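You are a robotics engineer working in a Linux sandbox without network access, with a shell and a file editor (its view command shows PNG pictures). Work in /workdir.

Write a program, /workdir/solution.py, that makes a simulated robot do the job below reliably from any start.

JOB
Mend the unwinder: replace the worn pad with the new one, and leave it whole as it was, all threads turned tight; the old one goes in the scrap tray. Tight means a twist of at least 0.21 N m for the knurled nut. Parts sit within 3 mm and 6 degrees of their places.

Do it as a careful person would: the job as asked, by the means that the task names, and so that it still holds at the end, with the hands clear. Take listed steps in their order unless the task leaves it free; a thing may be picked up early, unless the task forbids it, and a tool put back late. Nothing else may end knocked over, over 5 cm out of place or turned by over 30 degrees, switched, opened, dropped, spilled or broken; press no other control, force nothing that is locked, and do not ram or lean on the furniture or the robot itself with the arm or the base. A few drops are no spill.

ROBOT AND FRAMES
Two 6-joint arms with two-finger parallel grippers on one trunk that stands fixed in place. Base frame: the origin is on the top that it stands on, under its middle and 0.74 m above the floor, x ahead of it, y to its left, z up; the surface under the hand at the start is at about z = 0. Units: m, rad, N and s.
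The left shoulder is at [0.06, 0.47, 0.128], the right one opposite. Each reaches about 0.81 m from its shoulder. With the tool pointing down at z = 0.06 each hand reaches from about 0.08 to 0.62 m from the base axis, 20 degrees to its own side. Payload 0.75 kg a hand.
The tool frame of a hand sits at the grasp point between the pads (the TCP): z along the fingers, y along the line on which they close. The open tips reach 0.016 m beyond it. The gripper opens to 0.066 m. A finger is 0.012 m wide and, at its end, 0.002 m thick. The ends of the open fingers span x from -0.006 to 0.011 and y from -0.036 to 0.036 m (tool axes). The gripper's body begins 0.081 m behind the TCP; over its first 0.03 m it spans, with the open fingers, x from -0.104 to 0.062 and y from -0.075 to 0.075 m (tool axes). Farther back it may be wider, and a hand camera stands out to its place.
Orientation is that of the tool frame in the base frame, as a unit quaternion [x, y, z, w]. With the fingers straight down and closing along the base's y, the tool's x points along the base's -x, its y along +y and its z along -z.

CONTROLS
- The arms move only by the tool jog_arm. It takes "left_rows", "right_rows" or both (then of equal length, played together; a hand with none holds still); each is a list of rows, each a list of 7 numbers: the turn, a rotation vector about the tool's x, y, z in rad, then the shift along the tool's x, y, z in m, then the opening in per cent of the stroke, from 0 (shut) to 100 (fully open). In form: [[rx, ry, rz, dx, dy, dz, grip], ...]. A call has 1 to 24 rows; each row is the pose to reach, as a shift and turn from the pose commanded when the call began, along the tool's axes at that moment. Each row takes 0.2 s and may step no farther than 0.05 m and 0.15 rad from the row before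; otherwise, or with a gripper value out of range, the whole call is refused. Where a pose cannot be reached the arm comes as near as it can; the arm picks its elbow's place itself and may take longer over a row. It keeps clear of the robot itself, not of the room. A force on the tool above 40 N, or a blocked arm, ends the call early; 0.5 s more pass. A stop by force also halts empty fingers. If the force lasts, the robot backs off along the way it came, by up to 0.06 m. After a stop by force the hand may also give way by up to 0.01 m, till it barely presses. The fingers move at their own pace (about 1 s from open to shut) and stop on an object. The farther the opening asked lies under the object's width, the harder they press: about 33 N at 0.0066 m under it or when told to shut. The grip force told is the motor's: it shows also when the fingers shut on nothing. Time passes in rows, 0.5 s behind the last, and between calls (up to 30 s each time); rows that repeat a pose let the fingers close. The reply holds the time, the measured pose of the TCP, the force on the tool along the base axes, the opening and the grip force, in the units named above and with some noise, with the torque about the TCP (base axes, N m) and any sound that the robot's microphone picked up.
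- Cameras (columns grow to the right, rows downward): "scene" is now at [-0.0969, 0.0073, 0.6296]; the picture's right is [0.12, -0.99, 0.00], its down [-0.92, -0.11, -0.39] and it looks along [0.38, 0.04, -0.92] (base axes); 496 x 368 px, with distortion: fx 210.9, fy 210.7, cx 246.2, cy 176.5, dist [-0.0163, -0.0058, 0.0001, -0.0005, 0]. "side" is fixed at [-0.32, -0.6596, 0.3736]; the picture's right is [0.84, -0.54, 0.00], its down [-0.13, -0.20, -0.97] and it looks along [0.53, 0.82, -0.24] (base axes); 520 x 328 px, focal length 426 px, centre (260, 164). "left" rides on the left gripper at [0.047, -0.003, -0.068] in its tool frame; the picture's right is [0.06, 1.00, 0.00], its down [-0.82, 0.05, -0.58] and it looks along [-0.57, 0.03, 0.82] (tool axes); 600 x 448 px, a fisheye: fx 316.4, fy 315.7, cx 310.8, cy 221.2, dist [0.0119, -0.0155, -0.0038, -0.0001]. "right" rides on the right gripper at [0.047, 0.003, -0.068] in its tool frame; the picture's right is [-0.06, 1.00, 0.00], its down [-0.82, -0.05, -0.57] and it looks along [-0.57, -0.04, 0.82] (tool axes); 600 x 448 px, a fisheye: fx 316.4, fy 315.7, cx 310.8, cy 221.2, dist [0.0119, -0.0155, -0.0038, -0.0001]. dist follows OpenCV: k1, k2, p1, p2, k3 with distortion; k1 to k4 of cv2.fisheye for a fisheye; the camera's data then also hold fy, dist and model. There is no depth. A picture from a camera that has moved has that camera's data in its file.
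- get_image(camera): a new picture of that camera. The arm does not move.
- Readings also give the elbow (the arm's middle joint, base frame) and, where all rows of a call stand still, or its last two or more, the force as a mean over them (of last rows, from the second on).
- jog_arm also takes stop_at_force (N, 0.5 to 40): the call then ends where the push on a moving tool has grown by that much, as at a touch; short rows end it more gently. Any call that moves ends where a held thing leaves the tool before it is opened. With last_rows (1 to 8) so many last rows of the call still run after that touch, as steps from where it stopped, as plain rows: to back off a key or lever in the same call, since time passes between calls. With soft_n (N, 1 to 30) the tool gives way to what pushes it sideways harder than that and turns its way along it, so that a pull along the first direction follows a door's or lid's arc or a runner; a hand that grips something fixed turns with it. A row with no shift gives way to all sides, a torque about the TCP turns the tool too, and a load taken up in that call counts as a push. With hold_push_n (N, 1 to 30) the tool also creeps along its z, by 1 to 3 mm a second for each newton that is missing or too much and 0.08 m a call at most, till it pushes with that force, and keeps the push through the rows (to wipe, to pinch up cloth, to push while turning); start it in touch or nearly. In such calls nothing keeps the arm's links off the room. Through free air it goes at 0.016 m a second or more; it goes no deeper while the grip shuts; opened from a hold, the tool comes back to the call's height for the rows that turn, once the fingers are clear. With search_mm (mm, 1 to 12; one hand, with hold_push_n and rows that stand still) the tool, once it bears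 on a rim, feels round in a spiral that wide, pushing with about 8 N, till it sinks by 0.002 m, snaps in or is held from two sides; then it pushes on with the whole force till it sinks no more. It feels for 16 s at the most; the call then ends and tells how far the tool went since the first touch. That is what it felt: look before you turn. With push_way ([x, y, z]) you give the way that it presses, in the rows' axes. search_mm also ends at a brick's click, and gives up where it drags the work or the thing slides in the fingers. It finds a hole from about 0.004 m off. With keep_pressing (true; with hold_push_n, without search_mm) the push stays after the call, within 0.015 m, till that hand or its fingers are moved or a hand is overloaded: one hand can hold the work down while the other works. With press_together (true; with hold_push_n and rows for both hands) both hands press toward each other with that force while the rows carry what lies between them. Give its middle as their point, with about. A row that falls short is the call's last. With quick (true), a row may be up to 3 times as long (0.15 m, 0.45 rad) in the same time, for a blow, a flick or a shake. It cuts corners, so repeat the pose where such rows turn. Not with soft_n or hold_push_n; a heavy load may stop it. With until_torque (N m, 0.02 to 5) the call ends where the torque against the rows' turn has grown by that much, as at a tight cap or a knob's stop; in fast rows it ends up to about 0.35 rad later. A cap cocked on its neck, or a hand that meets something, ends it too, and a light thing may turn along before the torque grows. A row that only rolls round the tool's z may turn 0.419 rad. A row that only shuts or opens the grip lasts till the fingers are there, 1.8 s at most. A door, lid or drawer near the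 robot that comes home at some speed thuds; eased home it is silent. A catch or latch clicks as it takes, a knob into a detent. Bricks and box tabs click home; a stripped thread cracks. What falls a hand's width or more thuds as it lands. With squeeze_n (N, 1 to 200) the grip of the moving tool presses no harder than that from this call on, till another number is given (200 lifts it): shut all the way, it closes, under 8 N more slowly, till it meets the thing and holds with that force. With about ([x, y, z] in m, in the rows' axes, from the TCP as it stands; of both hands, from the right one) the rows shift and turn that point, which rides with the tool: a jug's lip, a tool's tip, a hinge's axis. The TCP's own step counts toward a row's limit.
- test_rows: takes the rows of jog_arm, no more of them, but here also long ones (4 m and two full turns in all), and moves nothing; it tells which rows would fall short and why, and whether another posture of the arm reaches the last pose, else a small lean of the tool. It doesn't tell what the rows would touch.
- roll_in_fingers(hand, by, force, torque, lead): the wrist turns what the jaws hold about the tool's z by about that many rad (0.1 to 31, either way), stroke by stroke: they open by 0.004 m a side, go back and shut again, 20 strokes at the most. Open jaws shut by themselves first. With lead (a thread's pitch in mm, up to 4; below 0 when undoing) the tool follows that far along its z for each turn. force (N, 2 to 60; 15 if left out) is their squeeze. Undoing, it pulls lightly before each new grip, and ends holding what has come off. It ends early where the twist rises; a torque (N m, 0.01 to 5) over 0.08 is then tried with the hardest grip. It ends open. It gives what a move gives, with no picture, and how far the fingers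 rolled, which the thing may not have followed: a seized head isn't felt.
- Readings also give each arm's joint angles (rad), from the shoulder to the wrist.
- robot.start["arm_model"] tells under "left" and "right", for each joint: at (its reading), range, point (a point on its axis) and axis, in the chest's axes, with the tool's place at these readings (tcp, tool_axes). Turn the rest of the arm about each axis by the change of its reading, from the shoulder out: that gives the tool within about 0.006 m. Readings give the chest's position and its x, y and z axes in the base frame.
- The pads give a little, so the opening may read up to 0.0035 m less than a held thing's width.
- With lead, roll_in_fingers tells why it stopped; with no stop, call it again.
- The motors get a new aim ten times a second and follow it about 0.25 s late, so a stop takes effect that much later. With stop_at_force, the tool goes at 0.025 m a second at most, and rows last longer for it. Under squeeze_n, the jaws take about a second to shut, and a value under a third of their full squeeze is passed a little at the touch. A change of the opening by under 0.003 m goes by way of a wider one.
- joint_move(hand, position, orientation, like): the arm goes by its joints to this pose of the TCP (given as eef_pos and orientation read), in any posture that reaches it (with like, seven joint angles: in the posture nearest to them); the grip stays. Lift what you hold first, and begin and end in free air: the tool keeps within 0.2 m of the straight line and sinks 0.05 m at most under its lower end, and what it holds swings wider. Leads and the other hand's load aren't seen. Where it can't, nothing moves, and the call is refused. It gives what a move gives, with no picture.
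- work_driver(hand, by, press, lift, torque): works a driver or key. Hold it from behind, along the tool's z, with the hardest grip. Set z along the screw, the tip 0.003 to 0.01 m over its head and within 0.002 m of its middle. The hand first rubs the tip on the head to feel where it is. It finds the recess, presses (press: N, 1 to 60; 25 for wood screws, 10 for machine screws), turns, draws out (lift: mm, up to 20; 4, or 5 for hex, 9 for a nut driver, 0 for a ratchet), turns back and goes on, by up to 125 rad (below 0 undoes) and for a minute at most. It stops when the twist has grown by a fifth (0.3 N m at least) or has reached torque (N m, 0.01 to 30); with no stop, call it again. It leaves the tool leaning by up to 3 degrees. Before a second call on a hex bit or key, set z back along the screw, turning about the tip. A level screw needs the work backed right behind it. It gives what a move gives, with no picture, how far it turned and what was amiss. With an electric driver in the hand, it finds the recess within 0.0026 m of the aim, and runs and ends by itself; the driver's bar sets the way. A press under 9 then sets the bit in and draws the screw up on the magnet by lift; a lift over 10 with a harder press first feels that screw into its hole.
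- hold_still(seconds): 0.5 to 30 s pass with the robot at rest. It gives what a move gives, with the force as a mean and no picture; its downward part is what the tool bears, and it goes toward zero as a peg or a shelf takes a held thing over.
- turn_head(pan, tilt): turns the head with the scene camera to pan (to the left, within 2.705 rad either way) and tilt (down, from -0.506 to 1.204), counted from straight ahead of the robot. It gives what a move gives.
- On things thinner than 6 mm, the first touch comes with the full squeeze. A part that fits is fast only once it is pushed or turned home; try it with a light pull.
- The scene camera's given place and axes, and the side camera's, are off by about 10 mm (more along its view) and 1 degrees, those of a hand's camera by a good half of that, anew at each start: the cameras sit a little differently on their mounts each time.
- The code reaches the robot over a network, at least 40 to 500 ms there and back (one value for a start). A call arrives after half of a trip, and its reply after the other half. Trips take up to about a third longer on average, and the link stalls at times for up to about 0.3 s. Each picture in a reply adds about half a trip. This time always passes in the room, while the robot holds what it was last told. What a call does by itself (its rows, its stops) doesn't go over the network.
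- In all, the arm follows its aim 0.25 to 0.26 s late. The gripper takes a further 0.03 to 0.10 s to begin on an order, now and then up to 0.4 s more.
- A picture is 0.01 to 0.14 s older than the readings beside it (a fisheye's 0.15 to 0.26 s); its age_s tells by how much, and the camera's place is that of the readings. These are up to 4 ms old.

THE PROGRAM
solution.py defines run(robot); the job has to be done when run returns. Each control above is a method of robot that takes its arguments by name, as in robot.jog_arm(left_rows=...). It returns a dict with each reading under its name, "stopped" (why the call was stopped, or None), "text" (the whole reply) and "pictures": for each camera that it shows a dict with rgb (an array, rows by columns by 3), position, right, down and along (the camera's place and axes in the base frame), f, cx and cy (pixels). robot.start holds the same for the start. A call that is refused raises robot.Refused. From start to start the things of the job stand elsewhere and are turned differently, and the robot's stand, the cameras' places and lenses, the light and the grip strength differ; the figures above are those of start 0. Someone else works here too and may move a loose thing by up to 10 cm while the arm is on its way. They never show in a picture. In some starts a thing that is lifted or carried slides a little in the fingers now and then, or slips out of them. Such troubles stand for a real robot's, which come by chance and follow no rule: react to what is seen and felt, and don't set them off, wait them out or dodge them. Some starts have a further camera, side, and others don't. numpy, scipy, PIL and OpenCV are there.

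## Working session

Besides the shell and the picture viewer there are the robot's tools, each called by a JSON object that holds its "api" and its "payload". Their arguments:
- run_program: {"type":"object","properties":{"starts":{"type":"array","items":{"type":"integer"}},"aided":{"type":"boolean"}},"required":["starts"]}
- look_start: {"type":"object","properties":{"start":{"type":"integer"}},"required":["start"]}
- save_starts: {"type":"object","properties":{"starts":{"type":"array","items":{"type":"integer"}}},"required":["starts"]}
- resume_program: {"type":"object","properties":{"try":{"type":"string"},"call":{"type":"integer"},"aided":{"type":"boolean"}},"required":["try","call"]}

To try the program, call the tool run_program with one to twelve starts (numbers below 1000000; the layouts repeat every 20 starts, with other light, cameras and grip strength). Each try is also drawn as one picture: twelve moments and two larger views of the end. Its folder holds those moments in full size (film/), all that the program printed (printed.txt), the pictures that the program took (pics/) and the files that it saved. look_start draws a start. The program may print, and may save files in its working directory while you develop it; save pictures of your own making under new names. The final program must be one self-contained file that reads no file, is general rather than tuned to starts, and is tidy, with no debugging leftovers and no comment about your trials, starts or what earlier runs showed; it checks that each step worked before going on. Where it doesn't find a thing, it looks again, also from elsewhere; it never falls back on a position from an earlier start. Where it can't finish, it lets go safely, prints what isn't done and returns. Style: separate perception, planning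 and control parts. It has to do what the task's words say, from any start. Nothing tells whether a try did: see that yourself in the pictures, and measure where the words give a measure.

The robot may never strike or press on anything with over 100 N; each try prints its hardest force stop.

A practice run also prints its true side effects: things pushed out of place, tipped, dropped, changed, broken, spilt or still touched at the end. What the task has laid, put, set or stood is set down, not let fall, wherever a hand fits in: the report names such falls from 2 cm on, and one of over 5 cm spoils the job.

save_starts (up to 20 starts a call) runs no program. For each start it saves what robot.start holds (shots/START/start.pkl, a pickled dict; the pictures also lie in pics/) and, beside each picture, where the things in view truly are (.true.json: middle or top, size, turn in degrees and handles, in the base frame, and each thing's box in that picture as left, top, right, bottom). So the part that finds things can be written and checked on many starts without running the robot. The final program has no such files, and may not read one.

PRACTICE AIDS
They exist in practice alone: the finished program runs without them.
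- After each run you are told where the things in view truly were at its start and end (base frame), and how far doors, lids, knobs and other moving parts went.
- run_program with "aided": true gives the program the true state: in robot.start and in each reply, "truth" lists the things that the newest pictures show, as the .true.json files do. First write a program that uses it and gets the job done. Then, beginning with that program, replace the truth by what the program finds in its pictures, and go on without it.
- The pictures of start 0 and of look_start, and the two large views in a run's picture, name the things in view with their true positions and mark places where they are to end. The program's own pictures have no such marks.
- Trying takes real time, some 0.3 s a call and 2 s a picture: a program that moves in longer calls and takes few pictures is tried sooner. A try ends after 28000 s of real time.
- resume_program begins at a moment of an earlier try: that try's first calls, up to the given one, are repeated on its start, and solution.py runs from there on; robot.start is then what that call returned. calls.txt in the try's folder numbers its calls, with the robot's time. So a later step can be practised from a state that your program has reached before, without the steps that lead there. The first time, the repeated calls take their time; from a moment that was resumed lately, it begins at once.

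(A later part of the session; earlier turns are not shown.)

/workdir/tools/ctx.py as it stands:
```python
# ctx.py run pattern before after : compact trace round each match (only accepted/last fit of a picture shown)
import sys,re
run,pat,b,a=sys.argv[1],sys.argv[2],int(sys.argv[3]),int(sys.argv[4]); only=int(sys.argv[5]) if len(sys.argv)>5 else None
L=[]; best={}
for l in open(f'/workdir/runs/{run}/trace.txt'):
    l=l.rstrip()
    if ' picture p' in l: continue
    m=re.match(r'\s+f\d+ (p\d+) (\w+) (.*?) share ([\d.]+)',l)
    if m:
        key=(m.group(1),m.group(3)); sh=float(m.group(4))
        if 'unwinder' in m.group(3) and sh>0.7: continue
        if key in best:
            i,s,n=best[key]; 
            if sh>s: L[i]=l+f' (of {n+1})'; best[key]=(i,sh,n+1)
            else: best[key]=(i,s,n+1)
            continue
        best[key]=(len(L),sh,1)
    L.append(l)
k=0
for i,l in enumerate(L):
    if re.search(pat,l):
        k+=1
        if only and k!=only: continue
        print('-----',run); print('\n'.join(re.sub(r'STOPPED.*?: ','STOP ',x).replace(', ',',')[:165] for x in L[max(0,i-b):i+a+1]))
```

```bash
cd /workdir && python3 tools/ctx.py 025_start212 '!! Mishap' 9 14 | cut -c1-165 | head -50; echo ======; python3 tools/ctx.py 025_start216 '!! Mishap the platter is not seen' 26 22 | cut -c1-165
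```

```text
----- 025_start212
#231 t=427.4  left 3 at [178.4,284.1,88.3] yaw -71.7 lean 31.1 open 66.1 F [2.0,-1.1,-3.6] Mz -0.07
#232 t=429.9  left 9 at [197.4,285.8,90.7] yaw -94.0 lean 32.1 open 66.1 F [2.9,0.7,-2.4] Mz -0.06
    f191 p69 left new pad share 0.74 moved 1.3 0.1 mid [193.0,239.5,5.0] tilt [0.0,0.0] true ([189.0,238.0,5.0],0)
#234 t=432.0  left 3 at [197.2,286.1,90.4] yaw -94.1 lean 32.0 open 66.1 F [2.3,-0.2,-2.1] Mz -0.06
#235 t=434.5  left 9 at [177.2,284.2,87.0] yaw -71.9 lean 31.3 open 66.1 F [-0.5,-0.4,-1.9] Mz 0.03
    f193 p70 left new pad share 0.62 moved 1.0 0.1 mid [193.2,240.3,5.0] tilt [0.0,0.0] true ([189.0,238.0,5.0],0)
#237 t=436.5  left 3 at [177.4,284.4,86.9] yaw -71.8 lean 31.1 open 66.1 F [-1.2,-0.9,-1.9] Mz -0.01
#238 t=439.1  left 9 at [198.3,287.5,89.1] yaw -93.7 lean 31.8 open 66.1 F [3.7,-0.5,-1.8] Mz -0.05
    f195 p71 left new pad share 0.64 moved 0.6 0.1 mid [193.7,240.4,5.0] tilt [0.0,0.0] true ([189.0,238.0,5.0],0)
!! Mishap the new pad is not where it was
== recover new pad
#240 t=441.3  right 4 at [231.8,-269.4,85.6] yaw -0.9 lean 32.4 open 65.1 F [-1.6,-2.2,1.5] Mz -0.14
== search new pad
#241 t=445.1  left 15 at [148.2,318.4,168.7] yaw -60.1 lean 5.2 open 66.1 F [0.0,-0.1,-3.3] Mz -0.05
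    f197 p72 left new pad share 0.72 moved 0.7 0.1 mid [195.1,239.7,5.0] tilt [0.0,0.0] true ([189.0,238.0,5.0],0)
== pick_up new pad unwinder
#243 t=446.9  left 3 at [148.3,318.7,168.9] yaw -60.1 lean 5.2 open 66.1 F [0.5,-0.8,-3.4] Mz -0.05
#244 t=450.0  left 12 at [180.8,282.5,90.7] yaw -71.0 lean 32.2 open 66.1 F [1.7,-2.5,0.5] Mz 0.03
    f198 p73 left new pad share 0.65 moved 1.4 0.1 mid [194.1,240.8,5.0] tilt [0.0,0.0] true ([189.0,238.0,5.0],0)
#246 t=452.1  left 3 at [181.0,282.4,90.6] yaw -70.9 lean 32.1 open 66.1 F [0.1,-2.0,-2.2] Mz 0.09
#247 t=454.6  left 9 at [197.1,287.7,88.6] yaw -94.0 lean 31.3 open 66.1 F [3.0,0.4,-2.7] Mz -0.08
    f200 p74 left new pad share 0.70 moved 1.0 0.1 mid [194.4,240.3,5.0] tilt [0.0,0.0] true ([189.0,238.0,5.0],0)
#249 t=456.8  left 3 at [197.3,288.1,88.0] yaw -94.0 lean 31.2 open 66.1 F [2.7,0.2,-2.9] Mz -0.06
#250 t=459.5  left 9 at [179.1,284.8,87.4] yaw -71.0 lean 31.7 open 66.1 F [0.9,-0.4,-0.8] Mz -0.02
----- 025_start212
#249 t=456.8  left 3 at [197.3,288.1,88.0] yaw -94.0 lean 31.2 open 66.1 F [2.7,0.2,-2.9] Mz -0.06
#250 t=459.5  left 9 at [179.1,284.8,87.4] yaw -71.0 lean 31.7 open 66.1 F [0.9,-0.4,-0.8] Mz -0.02
    f202 p75 left new pad share 0.62 moved 0.8 0.1 mid [194.3,240.6,5.0] tilt [0.0,0.0] true ([189.0,238.0,5.0],0)
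#252 t=461.5  left 3 at [179.5,284.8,87.3] yaw -71.2 lean 31.5 open 66.1 F [1.7,1.9,-1.1] Mz -0.11
#253 t=464.1  left 9 at [198.4,287.1,89.8] yaw -93.8 lean 31.5 open 66.1 F [3.3,0.2,-2.7] Mz -0.06
    f205 p76 left new pad share 0.74 moved 0.8 0.1 mid [194.9,240.2,5.0] tilt [0.0,0.0] true ([189.0,238.0,5.0],0) (of 2)
#255 t=466.2  left 3 at [198.3,286.7,90.3] yaw -94.0 lean 31.5 open 66.1 F [1.0,0.2,-1.2] Mz -0.03
#256 t=468.7  left 9 at [178.5,284.5,86.4] yaw -71.6 lean 31.3 open 66.1 F [1.4,-2.7,-0.7] Mz -0.07
    f206 p77 left new pad share 0.65 moved 0.3 0.1 mid [194.8,240.4,5.0] tilt [0.0,0.0] true ([189.0,238.0,5.0],0)
!! Mishap the new pad is not where it was
== recover new pad
== search new pad
#258 t=472.4  left 12 at [149.6,317.7,169.9] yaw -59.5 lean 5.5 open 66.1 F [0.3,-1.4,-1.5] Mz -0.06
    f208 p78 left new pad share 0.72 moved 1.2 0.1 mid [195.4,239.8,5.0] tilt [0.0,0.0] true ([189.0,238.0,5.0],0)
== pick_up new pad unwinder
#260 t=474.2  left 3 at [149.2,317.8,170.0] yaw -59.6 lean 5.5 open 66.1 F [0.4,-0.8,-1.3] Mz -0.01
#261 t=477.4  left 12 at [181.0,282.9,89.9] yaw -70.5 lean 32.0 open 66.1 F [2.0,-1.5,1.8] Mz 0.01
    f209 p79 left new pad share 0.65 moved 1.1 0.1 mid [194.5,240.4,5.0] tilt [0.0,0.0] true ([189.0,238.0,5.0],0)
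#263 t=480.6  left 8 at [190.6,245.0,38.3] yaw -71.7 lean 31.2 open 66.1 F [-1.3,-2.6,-2.3] Mz 0.11
    f211 p80 left new pad share 0.77 moved 0.7 0.1 mid [194.6,240.0,5.0] tilt [0.0,0.0] true ([189.0,238.0,5.0],0)
#265 t=482.5  left 4 at [192.5,246.1,36.1] yaw -71.0 lean 31.4 open 66.1 F [-0.5,-1.2,-0.7] Mz 0.08
#266 t=484.0  left 4 at [192.6,245.5,35.8] yaw -70.3 lean 31.7 open 66.1 F [1.2,-0.4,-0.7] Mz -0.08
#267 t=485.9  left 6 at [192.8,245.0,22.3] yaw -71.6 lean 31.4 open 66.1 F [-0.9,-2.2,-3.6] Mz 0.04
    f212 p81 left new pad share 0.63 moved 0.5 0.5 mid [194.5,239.5,5.0] tilt [0.0,0.0] true ([189.0,238.0,5.0],0)
======
----- 025_start216
#335 t=554.7  left 4 at [351.0,48.6,157.2] yaw -56.9 lean 24.2 open 22.5 F [1.5,4.6,3.0] Mz 0.09
#336 t=556.1  left 4 at [351.4,48.4,156.8] yaw -55.3 lean 24.3 open 22.5 F [3.0,4.8,3.6] Mz 0.05
#337 t=557.5  left 4 at [351.4,48.5,156.8] yaw -55.4 lean 24.3 open 22.5 F [-1.3,12.6,-1.1] Mz -0.04
#338 t=559.0  left 4 at [351.0,48.2,156.8] yaw -56.7 lean 24.3 open 22.5 F [0.0,14.5,-1.2] Mz 0.06
#339 t=561.0  left 7 at [351.6,47.1,155.5] yaw -55.3 lean 24.8 open 22.5 F [2.4,11.2,8.7] Mz -0.09
    f369 p106 left unwinder+ share 0.48 moved 0.0 0.0
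    f373 p106 left platter share 0.71 moved 3.3 2.8 mid [348.8,51.3,133.4] tilt [7.6,-11.6] true ([341.0,47.0,137.0],12) (of 4)
    f382 p107 right platter share 0.34 moved 0.0 0.0 mid [348.8,51.3,133.4] tilt [7.6,-11.6] true ([341.0,47.0,137.0],12)
#342 t=568.8  left 17 at [350.4,52.3,153.3] yaw -55.4 lean 37.5 open 22.5 F [4.1,7.5,1.4] Mz 0.05
#343 t=570.2  left 4 at [350.6,52.4,153.3] yaw -55.1 lean 37.5 open 22.5 F [3.4,8.5,-1.2] Mz -0.04
#344 t=571.6  left 4 at [350.7,52.6,153.2] yaw -55.0 lean 37.5 open 22.5 F [2.5,10.5,-4.4] Mz -0.03
#345 t=573.0  left 4 at [350.4,52.5,154.6] yaw -55.5 lean 37.2 open 22.5 F [3.9,8.0,0.4] Mz 0.07
    f383 p108 left unwinder+ share 0.58 moved 0.0 0.0
    f389 p108 left platter share 0.72 moved 1.8 0.5 mid [350.5,52.5,135.0] tilt [6.4,-10.0] true ([341.0,47.0,139.0],10) (of 4)
    f400 p109 right platter share 0.63 moved 4.3 1.1 mid [351.4,50.3,138.6] tilt [5.9,-9.2] true ([341.0,47.0,140.0],11)
#348 t=580.0  left 11 at [352.3,53.3,157.3] yaw -54.7 lean 50.0 open 22.5 F [4.6,10.8,1.4] Mz -0.03
#349 t=581.4  left 4 at [352.1,53.1,156.3] yaw -55.2 lean 49.9 open 22.5 F [4.4,9.9,0.3] Mz 0.06
#350 t=582.8  left 4 at [352.5,52.9,157.2] yaw -54.8 lean 49.8 open 22.5 F [4.1,9.1,-1.2] Mz 0.02
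#351 t=584.2  left 4 at [352.5,53.6,156.7] yaw -54.9 lean 49.4 open 22.5 F [5.8,6.5,0.0] Mz 0.05
#352 t=585.6  left 4 at [351.6,53.2,156.6] yaw -54.9 lean 49.3 open 22.5 F [6.4,7.6,1.5] Mz 0.07
#353 t=587.0  left 4 at [351.5,53.1,156.6] yaw -55.2 lean 49.3 open 22.5 F [7.0,10.9,2.4] Mz 0.0
#354 t=588.4  left 4 at [352.2,53.3,157.1] yaw -54.8 lean 49.3 open 22.5 F [7.1,10.3,0.2] Mz -0.02
#355 t=590.6  left 8 at [354.0,51.8,157.1] yaw -55.2 lean 50.7 open 22.5 F [2.5,16.3,8.3] Mz 0.01
    f401 p110 left unwinder+ share 0.00 moved 0.0 0.0
    f408 p110 left platter share 0.42 moved 0.0 0.0 mid [359.3,44.1,134.6] tilt [5.5,-8.2] true ([342.0,46.0,139.0],16) (of 5)
    f418 p111 right platter share 0.20 moved 0.0 0.0 mid [356.9,47.7,138.0] tilt [-1.0,1.1] true ([342.0,46.0,139.0],16)
!! Mishap the platter is not seen in the fingers
== recover platter
== park platter
#359 t=599.3  left 20 at [185.4,56.3,82.9] yaw -129.9 lean 50.1 open 22.7 F [-0.5,-0.5,-1.6] Mz 0.12
    f422 p113 left platter share 0.72 moved 3.3 0.4 mid [184.5,55.2,63.5] tilt [-7.3,-8.1] true ([172.0,57.0,58.0],12) (of 4)
#361 t=604.4  left 7 at [203.9,67.1,56.6] yaw -127.7 lean 53.0 open 22.7 F [-3.2,2.1,-0.4] Mz 0.09
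#362 t=606.4  left 7 at [207.8,67.5,46.4] yaw -127.2 lean 53.3 open 22.7 F [-1.1,1.7,0.1] Mz -0.07
#363 t=608.0  left 5 at [207.6,67.1,45.2] yaw -127.5 lean 53.1 open 22.7 F [-2.6,4.4,1.7] Mz -0.1
#364 t=609.4  left 3 at [208.4,66.6,44.6] yaw -127.4 lean 53.0 open 35.5 F [-4.9,5.1,1.8] Mz 0.05
#365 t=611.2  left 6 at [209.6,65.3,75.5] yaw -127.6 lean 53.0 open 35.5 F [1.3,-1.2,-2.3] Mz 0.05
    f430 p114 left platter share 0.85 moved 5.3 1.3 mid [205.8,67.1,19.0] tilt [0.0,0.0] true ([193.0,67.0,19.0],0)
!! Mishap the platter lay askew in the fingers
== recover platter
#367 t=614.2  left 5 at [210.1,67.8,86.0] yaw -127.4 lean 51.7 open 35.5 F [-1.2,-0.9,-1.7] Mz 0.07
== search platter
#368 t=619.4  right 22 at [219.9,-472.9,314.2] yaw -0.2 lean 1.7 open 65.0 F [1.3,0.5,-0.7] Mz 0.03
#369 t=624.0  left 20 at [176.4,152.9,168.2] yaw -69.4 lean 5.4 open 35.5 F [-1.6,2.2,-3.4] Mz 0.06
    f432 p115 left platter share 0.84 moved 6.9 0.6 mid [207.3,69.0,19.0] tilt [0.0,0.0] true ([193.0,67.0,19.0],0)
== pick_up platter unwinder
#371 t=625.9  left 3 at [178.2,154.7,171.4] yaw -69.3 lean 5.7 open 42.3 F [-0.1,0.9,-1.2] Mz 0.07
#372 t=628.3  left 9 at [207.7,64.6,117.2] yaw -70.2 lean 0.4 open 42.3 F [1.3,-3.6,0.4] Mz -0.09
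    f434 p116 left platter share 0.92 moved 3.1 0.6 mid [207.7,70.5,19.0] tilt [0.0,0.0] true ([193.0,67.0,19.0],0)
#374 t=630.9  left 7 at [211.1,67.9,69.2] yaw -69.4 lean 0.3 open 42.3 F [-0.9,3.3,-0.9] Mz -0.02
```

```bash
cd /workdir && python3 tools/ctx.py 025_start216 '== pick_up platter' 0 48 | cut -c1-165 | head -52
```

```text
----- 025_start216
== pick_up platter unwinder
#277 t=461.5  left 3 at [341.4,48.0,166.7] yaw -56.6 lean 31.9 open 42.2 F [-1.5,1.2,-1.7] Mz -0.05
#278 t=465.7  left 18 at [397.2,437.9,118.2] yaw -5.2 lean 1.3 open 42.2 F [-2.1,-0.1,-1.1] Mz -0.02
    f253 p88 left platter share 0.91 moved 2.8 0.2 mid [397.8,438.4,19.0] tilt [0.0,0.0] true ([388.0,448.0,19.0],0)
#280 t=468.2  left 7 at [405.4,434.9,67.6] yaw -6.3 lean 0.5 open 42.2 F [3.7,-1.8,-1.9] Mz 0.05
    f254 p89 left platter share 0.84 moved 0.7 0.0 mid [397.8,438.5,19.0] tilt [0.0,0.0] true ([388.0,448.0,19.0],0)
#282 t=469.9  left 4 at [399.9,438.0,62.2] yaw -6.5 lean 0.8 open 42.2 F [-1.2,0.9,-2.9] Mz -0.09
#283 t=471.4  left 4 at [403.1,437.9,62.2] yaw -6.0 lean 0.2 open 42.2 F [4.5,-0.9,-1.7] Mz -0.02
#284 t=472.8  left 4 at [401.2,437.5,62.2] yaw -6.0 lean 0.4 open 42.2 F [0.8,0.0,-2.3] Mz 0.06
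#285 t=474.8  left 7 at [402.5,438.9,42.3] yaw -5.7 lean 0.3 open 42.2 F [6.0,1.1,-1.3] Mz -0.07
    f255 p90 left platter share 0.84 moved 0.7 0.1 mid [398.0,438.8,19.0] tilt [0.0,0.0] true ([388.0,448.0,19.0],0)
#287 t=476.4  left 4 at [402.0,437.9,41.6] yaw -5.6 lean 0.6 open 42.2 F [1.6,0.5,-0.8] Mz -0.01
#288 t=477.9  left 4 at [399.6,438.4,39.5] yaw -5.6 lean 0.3 open 42.2 F [-3.3,0.3,-3.3] Mz 0.0
#289 t=479.3  left 4 at [400.8,438.7,39.9] yaw -5.7 lean 0.6 open 42.2 F [-2.2,0.2,-3.6] Mz -0.08
#290 t=480.7  left 3 at [400.8,438.3,39.9] yaw -5.8 lean 0.6 open 22.6 F [-3.4,0.2,-0.9] Mz -0.02
#291 t=482.7  left 7 at [402.1,438.7,66.9] yaw -5.9 lean 1.0 open 22.6 F [3.5,-0.4,0.4] Mz -0.04
    f256 p91 left platter share 0.85 moved 0.7 0.2 mid [399.2,439.1,46.6] tilt [-0.5,-0.3] true ([389.0,449.0,46.0],0)
== start_on_spindle platter
#293 t=487.6  left 20 at [341.6,38.0,183.3] yaw -56.9 lean 0.8 open 22.6 F [7.7,-11.1,2.9] Mz -0.1
    f257 p92 left unwinder+ share 0.00 moved 0.0 0.0
    f262 p92 left platter share 0.77 moved 7.0 0.1 mid [339.9,41.2,163.1] tilt [-0.3,-1.4] true ([335.0,48.0,161.0],2) (of 3)
    f272 p93 right platter share 0.66 moved 2.4 0.5 mid [339.9,42.6,161.3] tilt [0.2,-1.7] true ([335.0,48.0,161.0],2)
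#296 t=492.8  left 5 at [350.7,43.7,175.5] yaw -55.9 lean 0.3 open 22.6 F [9.4,-13.3,2.0] Mz 0.0
== pass_ledge platter
#297 t=494.2  left 4 at [347.1,44.1,172.9] yaw -56.1 lean 0.9 open 22.6 F [-3.1,5.0,-6.0] Mz 0.11
#298 t=495.6  left 4 at [346.4,41.9,172.9] yaw -56.3 lean 1.3 open 22.6 F [5.5,-8.5,-0.5] Mz -0.01
    f273 p94 left unwinder+ share 0.63 moved 0.3 0.0
    f276 p94 left platter share 0.76 moved 0.1 0.2 mid [344.0,44.6,152.9] tilt [1.0,0.2] true ([341.0,51.0,154.0],1)
    f288 p95 right platter share 0.70 moved 1.5 0.1 mid [344.8,44.6,154.0] tilt [1.1,0.3] true ([341.0,51.0,154.0],1)
#301 t=500.4  left 4 at [347.3,41.5,172.7] yaw -56.2 lean 0.4 open 22.6 F [8.9,-13.4,2.7] Mz -0.04
#302 t=501.8  left 4 at [345.0,41.6,173.0] yaw -56.4 lean 0.8 open 22.6 F [-0.4,2.6,-4.3] Mz -0.05
#303 t=503.2  left 4 at [346.0,41.2,173.0] yaw -56.3 lean 0.6 open 22.6 F [5.4,-9.0,1.0] Mz -0.02
#304 t=505.0  left 6 at [345.5,42.2,164.6] yaw -56.3 lean 0.7 open 22.6 F [3.4,-6.5,-0.8] Mz 0.01
    f291 p96 left unwinder+ share 0.58 moved 0.0 0.0 (of 3)
    f292 p96 left platter share 0.76 moved 0.0 0.0 mid [343.7,44.9,144.4] tilt [-0.3,0.2] true ([339.0,50.0,144.0],0)
    f306 p97 right platter share 0.63 moved 1.2 0.2 mid [343.8,44.0,143.8] tilt [-0.2,0.4] true ([339.0,50.0,144.0],0)
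== pass_ledge platter
#307 t=511.1  left 8 at [345.8,41.4,147.6] yaw -56.3 lean 0.7 open 22.6 F [-1.4,3.3,-5.1] Mz -0.08
    f307 p98 left unwinder+ share 0.63 moved 4.8 0.8
    f310 p98 left platter share 0.81 moved 0.0 0.1 mid [344.9,52.6,123.5] tilt [0.5,-1.6] true ([339.0,50.0,128.0],0)
    f314 p99 right platter share 0.41 moved 0.0 0.0 mid [344.9,52.6,123.5] tilt [0.5,-1.6] true ([339.0,50.0,128.0],0)
#310 t=513.8  left 6 at [347.9,47.7,156.3] yaw -55.9 lean 0.7 open 22.6 F [-4.0,8.0,-6.4] Mz -0.04
#311 t=515.2  left 4 at [348.5,47.4,156.3] yaw -55.9 lean 0.8 open 22.6 F [1.2,1.2,-1.5] Mz 0.08
#312 t=516.6  left 4 at [349.3,47.4,156.9] yaw -56.1 lean 1.1 open 22.6 F [-9.2,18.3,-8.3] Mz 0.0
#313 t=518.0  left 4 at [348.7,46.0,156.9] yaw -56.0 lean 0.5 open 22.6 F [1.5,-0.3,1.0] Mz 0.03
    f317 p100 left unwinder+ share 0.62 moved 4.0 0.4 (of 3)
    f322 p100 left platter share 0.72 moved 6.9 6.3 mid [346.1,49.9,136.7] tilt [3.0,-5.0] true ([341.0,48.0,141.0],4) (of 5)
    f330 p101 right platter share 0.53 moved 5.9 1.3 mid [350.1,50.4,141.0] tilt [3.2,-3.8] true ([341.0,48.0,141.0],4)
#316 t=523.2  left 7 at [351.9,49.4,160.1] yaw -55.2 lean 5.5 open 22.6 F [0.5,5.0,-0.2] Mz -0.04
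----- 025_start216
== pick_up platter unwinder
```

```bash
cd /workdir && ls && wc -l src/*.py && cat tools/build.sh && cat src/00_geometry.py src/10_models.py
```

```text
exp
pics
runs
shots
solution.py
src
src_v12
src_v13
src_v14
src_v15
src_v16
src_v17
src_v18
start0
tools
view
  159 src/00_geometry.py
  226 src/10_models.py
  278 src/20_perception.py
  273 src/25_finding.py
  227 src/30_planning.py
  191 src/40_control.py
  564 src/50_job.py
 1918 total
#!/bin/bash
# build.sh exp/e4.py | dev | final
cd /workdir
case $1 in
 final) cat src/*.py > solution.py;;
 dev) cat src/*.py $2 tools/shim.py > solution.py;;
 *) cat $(ls src/*.py | grep -v 50_) $1 tools/shim.py > solution.py;;
esac
python3 -c "import ast;ast.parse(open('solution.py').read())"
"""Replace the brake pad of the sticker unwinder.

The nut, sleeve, flange, roll and platter come off the spindle and are set down
on the table, the worn pad goes into the scrap tray, and the stack is rebuilt on
the new pad.  The arms' readings are some degrees off, so every pose is taken
from pictures: models of the things are fitted to the edges seen, and one filter
keeps the poses of the things, the cameras and the arms consistent.

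Parts of this file: geometry, models, perception, planning, control, the job.
Units are m, rad, N and s; poses are 4 x 4 matrices in the base frame.
"""
from contextlib import suppress
from dataclasses import dataclass
from functools import partial

import cv2
import numpy as np
from scipy import ndimage
from scipy.spatial import ConvexHull, cKDTree

HANDS = ("left", "right")
UP = np.array([0.0, 0.0, 1.0])
FULL_OPENING = 0.066


def other(hand):
    return HANDS[1 - HANDS.index(hand)]


class Failure(Exception):
    """A step of the job could not be done."""


class Mishap(Failure):
    """A step went wrong in a way that another try may put right."""


# ============================================================== geometry

def turn(vector):
    return cv2.Rodrigues(np.asarray(vector, float))[0]


def turn_vector(axes):
    spin = 0.5 * np.array([axes[2, 1] - axes[1, 2], axes[0, 2] - axes[2, 0], axes[1, 0] - axes[0, 1]])
    sine = np.linalg.norm(spin)
    angle = np.arctan2(sine, 0.5 * (np.trace(axes) - 1))
    if angle > 3.0:
        return cv2.Rodrigues(np.ascontiguousarray(axes))[0].ravel()
    return spin * angle / max(sine, 1e-12)


def make_pose(position=(0, 0, 0), axes=np.eye(3)):
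    left, _, right = np.linalg.svd(axes)
    pose = np.eye(4)
    pose[:3, :3], pose[:3, 3] = left @ right, position
    return pose


def inverse(pose):
    return make_pose(-pose[:3, 3] @ pose[:3, :3], pose[:3, :3].T)


def transform(pose, points):
    return np.asarray(points) @ pose[:3, :3].T + pose[:3, 3]


def shifted(pose, shift):
    return make_pose(pose[:3, 3] + shift, pose[:3, :3])


def raised(pose, height):
    return shifted(pose, height * UP)


def between(start, end, share):
    spin = turn_vector(end[:3, :3] @ start[:3, :3].T)
    return make_pose(start[:3, 3] + share * (end[:3, 3] - start[:3, 3]), turn(share * spin) @ start[:3, :3])


def gap(start, end):
    """Distance and angle between two poses."""
    return (np.linalg.norm(end[:3, 3] - start[:3, 3]),
            np.linalg.norm(turn_vector(end[:3, :3] @ start[:3, :3].T)))


def adjoint(pose):
    """Maps a twist (turn, shift) in the pose's own axes to one about the base origin."""
    axes = pose[:3, :3]
    return np.block([[axes, np.zeros((3, 3))], [np.cross(pose[:3, 3], axes.T).T, axes]])


def wrapped(angle):
    return (angle + np.pi) % (2 * np.pi) - np.pi


def heading(yaw):
    return np.array([np.cos(yaw), np.sin(yaw), 0.0])


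def bearing(start, end):
    return np.arctan2(end[1] - start[1], end[0] - start[0])


def tool_axes(yaw, pitch=0.0):
    """Fingers down, camera behind them as seen along yaw; pitch leans the fingers forward."""
    return turn(yaw * UP) @ turn([0, np.pi - pitch, 0])


def tool_yaw(pose):
    return np.arctan2(-pose[0, 1], pose[1, 1])


def lean(pose):
    """Angle between a pose's z axis and the vertical."""
    return np.arccos(np.clip(pose[2, 2], -1, 1))


class Kinematics:
    """The six turning joints of one arm."""

    def __init__(self, model, chest):
        self.joints = [j for j, (low, high) in enumerate(model["range"]) if high > low]
        axes = np.array(model["axis"])[self.joints] @ chest[:3, :3].T
        self.axes = axes / np.linalg.norm(axes, axis=1, keepdims=True)
        self.points = transform(chest, np.array(model["point"])[self.joints])
        self.zero = np.array(model["at"])[self.joints]
        self.limits = np.array(model["range"])[self.joints]
        self.home = chest @ make_pose(model["tcp"], np.array(model["tool_axes"]).T)
        self.shoulder = self.points[1]
        self.senses = np.sign([self.axes[0] @ UP, -self.axes[5] @ self.home[:3, 2]])  # of waist and roll, seen from above

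    def forward(self, angles):
        """The tool's pose, and each joint's twist about the base origin as columns."""
        moved, axes, points = np.eye(4), [], []
        for axis, point, angle in zip(self.axes, self.points, angles - self.zero):
            axes.append(moved[:3, :3] @ axis)
            points.append(transform(moved, point))
            step = np.eye(4)
            step[:3, :3] = turn(axis * angle)
            step[:3, 3] = point - step[:3, :3] @ point
            moved = moved @ step
        return moved @ self.home, np.vstack([np.transpose(axes), np.cross(points, axes).T])

    def solve(self, pose, seed=None):
        """Joint angles near the seed (or with the elbow up) that give the pose, or None."""
        swing = bearing(self.shoulder, pose[:3, 3])
        waist, roll = self.senses * [swing, wrapped(tool_yaw(pose) - swing)]
        angles = np.array([waist, 0.2, 1.5, 0.0, 1.2, roll] if seed is None else seed)
        for _ in range(40):
            now, twists = self.forward(angles)
            error = np.r_[0.2 * turn_vector(pose[:3, :3] @ now[:3, :3].T), pose[:3, 3] - now[:3, 3]]
            if np.abs(error).max() < 2e-5:
                inside = (angles > self.limits[:, 0] + 0.03) & (angles < self.limits[:, 1] - 0.03)
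                return angles if inside.all() else None
            slope = np.vstack([0.2 * twists[:3], twists[3:] + np.cross(twists[:3].T, now[:3, 3]).T])
            step = np.linalg.solve(slope.T @ slope + 1e-5 * np.eye(6), slope.T @ error)
            angles += step / max(1.0, np.abs(step).max() / 0.3)
        return None


# ================================================================ models

def ring_samples(centre, radius, height, count):
    angles = np.arange(count) * 2 * np.pi / count
    outward = np.c_[np.cos(angles), np.sin(angles), np.zeros(count)]
    return np.r_[centre, height] + radius * outward, np.cross(UP, outward), outward


def line_samples(start, end, count):
    start, end = np.asarray(start, float), np.asarray(end, float)
    shares = (np.arange(count)[:, None] + 0.5) / count
    return start + shares * (end - start), np.tile((end - start) / np.linalg.norm(end - start), (count, 1))


def joined(pieces):
    """Stacks pieces of (points, tangents, weight) into three arrays."""
    return (np.vstack([piece[0] for piece in pieces]), np.vstack([piece[1] for piece in pieces]),
            np.concatenate([np.broadcast_to(piece[2], len(piece[0])) for piece in pieces]))


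@dataclass(frozen=True)
class Solid:
    """Upright cylinders (radius, bottom, top[, x, y]), a bore, and a slab with rounded edges."""
    cylinders: tuple = ()
    bore: float = 0.0
    slab: tuple = ()  # x from, x to, y from, y to, height, rounding
    wall: float = np.inf  # thickness of sides and floor, where the slab is hollow
    rounding: float = 0.0008

    @property
    def height(self):
        return max(cylinder[2] for cylinder in self.cylinders)

    @property
    def radius(self):
        return max(cylinder[0] for cylinder in self.cylinders)

    def edges(self, eye, pixel):
        """Points, tangents and weights of the edges facing the eye; pixel is a pixel's size there."""
        pieces = self._slab_edges(eye, pixel) if self.slab else []
        for radius, bottom, top, *centre in self.cylinders:
            pieces += self._cylinder_edges(np.array(centre or [0, 0]), radius, bottom, top, eye, pixel)
        if self.bore and not 0 < eye[2] < self.height:
            count = int(np.clip(2 * self.bore / pixel, 8, 60))
            pieces.append((*ring_samples([0, 0], self.bore, self.height * (eye[2] > 0), count)[:2], 0.7))
        return joined(pieces)

    def _cylinder_edges(self, centre, radius, bottom, top, eye, pixel):
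        pieces = []
        for height, face in ((top, UP), (bottom, -UP)):
            points, tangents, outward = ring_samples(centre, radius, height, int(np.clip(1.6 * radius / pixel, 8, 120)))
            sight = (eye - points) / np.linalg.norm(eye - points, axis=1, keepdims=True)
            wall_slant, face_slant = np.sum(sight * outward, axis=1), sight @ face
            outline = (wall_slant > 0) != (face_slant > 0)
            crease = (face_slant > 0) & (wall_slant * (top - bottom) > 5 * pixel)
            grazing = np.arctan2(np.abs(wall_slant), np.abs(face_slant))[:, None]
            points = points + self.rounding * ((np.cos(grazing) - 1) * outward + (np.sin(grazing) - 1) * face)
            pieces.append((points[outline], tangents[outline], 1.0))
            pieces.append((points[crease], tangents[crease], 0.3))
        away = np.linalg.norm(eye[:2] - centre)
        if away > radius:
            count = int((top - bottom) * away / np.linalg.norm(eye - np.r_[centre, top]) / (3 * pixel))
            for side in (-1, 1) if count else ():
                foot = np.r_[centre, 0] + radius * heading(bearing(centre, eye) + side * np.arccos(radius / away))
                pieces.append((*line_samples(foot + bottom * UP, foot + top * UP, count), 1.0))
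        return pieces

    def _slab_edges(self, eye, pixel):
        x0, x1, y0, y1, height, rounding = self.slab
        corners = np.array([[x0, y0, 0], [x1, y0, 0], [x1, y1, 0], [x0, y1, 0]])
        pieces = []
        for start, end in zip(corners, np.roll(corners, -1, axis=0)):
            length = np.linalg.norm(end - start)
            along = (end - start) / length
            outward = np.cross(along, UP)
            beyond = (eye - start) @ outward
            level = rounding if beyond > 0 else height - rounding
            grazing = (eye[2] - level) * outward - (beyond + rounding) * UP
            offset = level * UP + rounding * (grazing / np.linalg.norm(grazing) - outward)
            count = int(np.clip(length / (6 * pixel), 6, 50))
            pieces.append((*line_samples(start + offset + 0.008 * along, end + offset - 0.008 * along, count), 1.0))
        return pieces

    def hides(self, points, eye):
        """Which points lie behind a cylinder as seen from the eye."""
        hidden = np.zeros(len(points), bool)
        sight = eye - points
        rise = np.where(np.abs(sight[:, 2]) < 1e-9, 1e-9, sight[:, 2])
        run = np.sum(sight[:, :2] ** 2, axis=1) + 1e-15
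        for radius, bottom, top, *centre in self.cylinders:
            offset = points[:, :2] - (centre or [0, 0])
            middle = -np.sum(offset * sight[:, :2], axis=1) / run
            spread = middle ** 2 - (np.sum(offset ** 2, axis=1) - (radius - 3e-4) ** 2) / run
            half = np.sqrt(np.maximum(spread, 0))
            ends = (np.array([[bottom + 3e-4], [top - 3e-4]]) - points[:, 2]) / rise
            enter = np.maximum(np.maximum(middle - half, ends.min(axis=0)), 0)
            leave = np.minimum(np.minimum(middle + half, ends.max(axis=0)), 1)
            hidden |= leave > enter
        return hidden

    def distance(self, points):
        """How far outside the solid each point lies."""
        beyond = [np.c_[np.linalg.norm(points[:, :2] - (centre or [0, 0]), axis=1) - radius, bottom - points[:, 2],
                        points[:, 2] - top] for radius, bottom, top, *centre in self.cylinders]
        if self.slab:
            x0, x1, y0, y1, height, _ = self.slab
            outside = np.maximum([x0, y0, 0] - points, points - [x1, y1, height])
            outside[:, 0] = np.maximum(outside[:, 0], -outside[:, :2].max(axis=1) - self.wall)
            beyond.append(outside)
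        return np.linalg.norm(np.maximum(beyond, 0), axis=2).min(axis=0)

    def covers(self, points):
        """Which points lie within the slab's outline."""
        x0, x1, y0, y1 = self.slab[:4]
        return np.all((points[..., :2] > [x0, y0]) & (points[..., :2] < [x1, y1]), axis=-1)

    def tops(self, point):
        """Heights of the level faces under or over a point."""
        tops = [top for radius, _, top, *centre in self.cylinders if np.linalg.norm(point[:2] - (centre or [0, 0])) < radius]
        return tops + ([min(self.slab[4], self.wall)] if self.slab and self.covers(point) else [])

    def depth(self, tilt):
        """How far the lowest point lies under the origin when the axis is tilted."""
        return max(radius * abs(np.sin(tilt)) - end * np.cos(tilt) for radius, *ends in self.cylinders for end in ends)


@dataclass(frozen=True)
class Fingers:
    """Both fingers at one opening, in the tool frame."""
    opening: float

    REACH = 0.016
    OUTLINE = (  # of the finger on +y as the hand's camera sees it: from, to, samples
        ((-0.0001, 0.0, 0.016), (0.0084, 0.0, 0.016), 8),
        ((-0.0213, 0.0057, -0.040), (-0.0008, 0.0, 0.016), 28),
        ((0.0091, 0.0016, 0.016), (0.0161, 0.0177, -0.020), 22))
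    HULL = ConvexHull([(x, y, z) for xs, ys, z in (((-0.0018, 0.0101), (-0.0008, 0.0026), 0.017),
                                                   ((-0.0150, 0.0171), (0.0027, 0.0187), -0.020),
                                                   ((-0.0320, 0.0320), (0.0070, 0.0380), -0.065))
                       for x in xs for y in ys])
    BODY = np.array([(x, y, z) for x in np.linspace(-0.104, 0.062, 10) for y in np.linspace(-0.075, 0.075, 9)
                     for z in (-0.081, -0.11, -0.15) if x > -0.05 or abs(y) < 0.04])

    def _placed(self, points, side):
        return (np.asarray(points) + [0, self.opening / 2, 0]) * [1, side, 1]

    def balls(self):
        """Middles and radii of balls that cover the fingers and the gripper's body with a margin."""
        tip, waist, root = self.HULL.points.reshape(3, 4, 3)
        finger = np.vstack([*np.linspace(tip, waist, 6), *np.linspace(waist, root, 4)[1:]])
        points = np.vstack([self._placed(finger, -1), self._placed(finger, 1), self.BODY])
        return points, np.interp(points[:, 2], [-0.081, self.REACH], [0.013, 0.003])

    def edges(self, eye, pixel):
        return joined([(*line_samples(self._placed(start, side), self._placed(end, side), count), 1.0)
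                       for side in (-1, 1) for start, end, count in self.OUTLINE])

    def hides(self, points, eye):
        hidden = np.zeros(len(points), bool)
        normals, offsets = self.HULL.equations[:, :3], self.HULL.equations[:, 3]
        for side in (-1, 1):
            outside = (points * [1, side, 1] - [0, self.opening / 2, 0]) @ normals.T + offsets
            rate = ((eye - points) * [1, side, 1]) @ normals.T + 1e-12
            crossing = -outside / rate
            hidden |= np.where(rate < 0, crossing, 0).max(axis=1) < np.where(rate > 0, crossing, 1).min(axis=1)
        return hidden


SPINDLE_TOP, THREAD_END = 0.129, 0.113


@dataclass(frozen=True)
class Part:
    """A part of the stack, with its origin in the middle of its underside."""
    name: str
    solid: Solid       # its last cylinder is the one gripped
    seat: float        # height of its underside in the assembled unwinder
    hold: float        # height of the fingertips over its underside
    pitch: float = 0.0  # of the tool, so that the gripper's body passes beside the spindle
    ledges: tuple = (SPINDLE_TOP, THREAD_END)  # heights at which its bore may catch on the way down
    fingertip: tuple = (0.004, 0.0, Fingers.REACH)  # the point of the tool that lies on its axis

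    @property
    def width(self):
        return 2 * self.solid.cylinders[-1][0]

    def resting_pose(self, ground, yaw=0.0, tilt=0.0):
        """Its pose when it rests with its middle over a point, tilted toward yaw."""
        axes = turn(yaw * UP) @ turn([0, tilt, 0])
        return make_pose(ground + self.solid.depth(tilt) * UP - 0.5 * self.solid.height * axes[:, 2] * [1, 1, 0], axes)

    def attitudes(self, propped):
        """The yaws and tilts in which it may come to rest after a fall, other than upright."""
        reversible = len(self.solid.cylinders) == 1
        leaning = [(0.0, 0.01), *((yaw, 0.4) for yaw in np.arange(6) * np.pi / 3)]
        lying = [(yaw, np.pi / 2) for yaw in np.arange(6 if reversible else 12) * np.pi / 6]
        return [(0.0, np.pi)] * (not reversible) + lying * (self.solid.height > self.solid.radius) + leaning * propped


UNWINDER = Solid(cylinders=((0.004, 0.026, SPINDLE_TOP), (0.019, 0.008, 0.026), (0.0055, 0.008, 0.049, 0.028, -0.0985)),
                 slab=(-0.0602, 0.0602, -0.1154, 0.0754, 0.0077, 0.003))
TRAY = Solid(slab=(-0.05, 0.05, -0.065, 0.065, 0.025, 0.001), wall=0.004)
TURRET = Solid(((0.1, 0.0, 0.08), (0.065, 0.08, 0.18)))  # under each shoulder
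MAST = Solid(((0.05, 0.0, 0.065), (0.036, 0.065, 0.115),
              *((0.03, z, z + 0.04, 0.04 - 0.45 * z, 0.0) for z in np.arange(0.11, 0.5, 0.04))))
LEAFLET = (0.42, 0.193, 0.265)  # width, depth and height of the leaning board
PAD = Solid(((0.027, 0.0, 0.010),), bore=0.0053)

NUT = Part("nut", Solid(((0.0075, 0.0, 0.0055), (0.0158, 0.0055, 0.017)), bore=0.0044), 0.117, 0.003,
           ledges=(SPINDLE_TOP,), fingertip=(0.0005, 0.0, Fingers.REACH))
SLEEVE = Part("sleeve", Solid(((0.0106, 0.0, 0.018),), bore=0.0047), 0.099, 0.008)
FLANGE = Part("flange", Solid(((0.05, 0.0, 0.0044), (0.0145, 0.0044, 0.019)), bore=0.0046), 0.080, 0.010)
ROLL = Part("roll", Solid(((0.029, 0.0, 0.040),), bore=0.0148), 0.040, 0.028, ledges=(0.074,))
PLATTER = Part("platter", Solid(((0.05, 0.0, 0.0044), (0.012, 0.0044, 0.038)), bore=0.0046), 0.036, 0.024)
WORN_PAD = Part("worn pad", PAD, 0.026, 0.0045, pitch=0.55)
NEW_PAD = Part("new pad", PAD, 0.026, 0.0045, pitch=0.55)
STACK = (PLATTER, ROLL, FLANGE, SLEEVE, NUT)
PARTS = {part.name: part for part in (WORN_PAD, NEW_PAD) + STACK}

TONES = {  # log brightness, log red over green and log green over blue, less those of the table
    "table": (0.0, 0.0, 0.0), "unwinder": (-0.45, -0.23, -0.28),
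    "nut": (-0.3, 0.82, -0.18), "sleeve": (0.45, -0.2, -0.22), "flange": (-0.15, -0.7, -0.74),
    "roll": (0.48, -0.18, -0.16), "platter": (0.4, -0.2, -0.25), "worn pad": (-0.5, -0.15, -0.2),
    "new pad": (0.5, -0.18, -0.14)}
```

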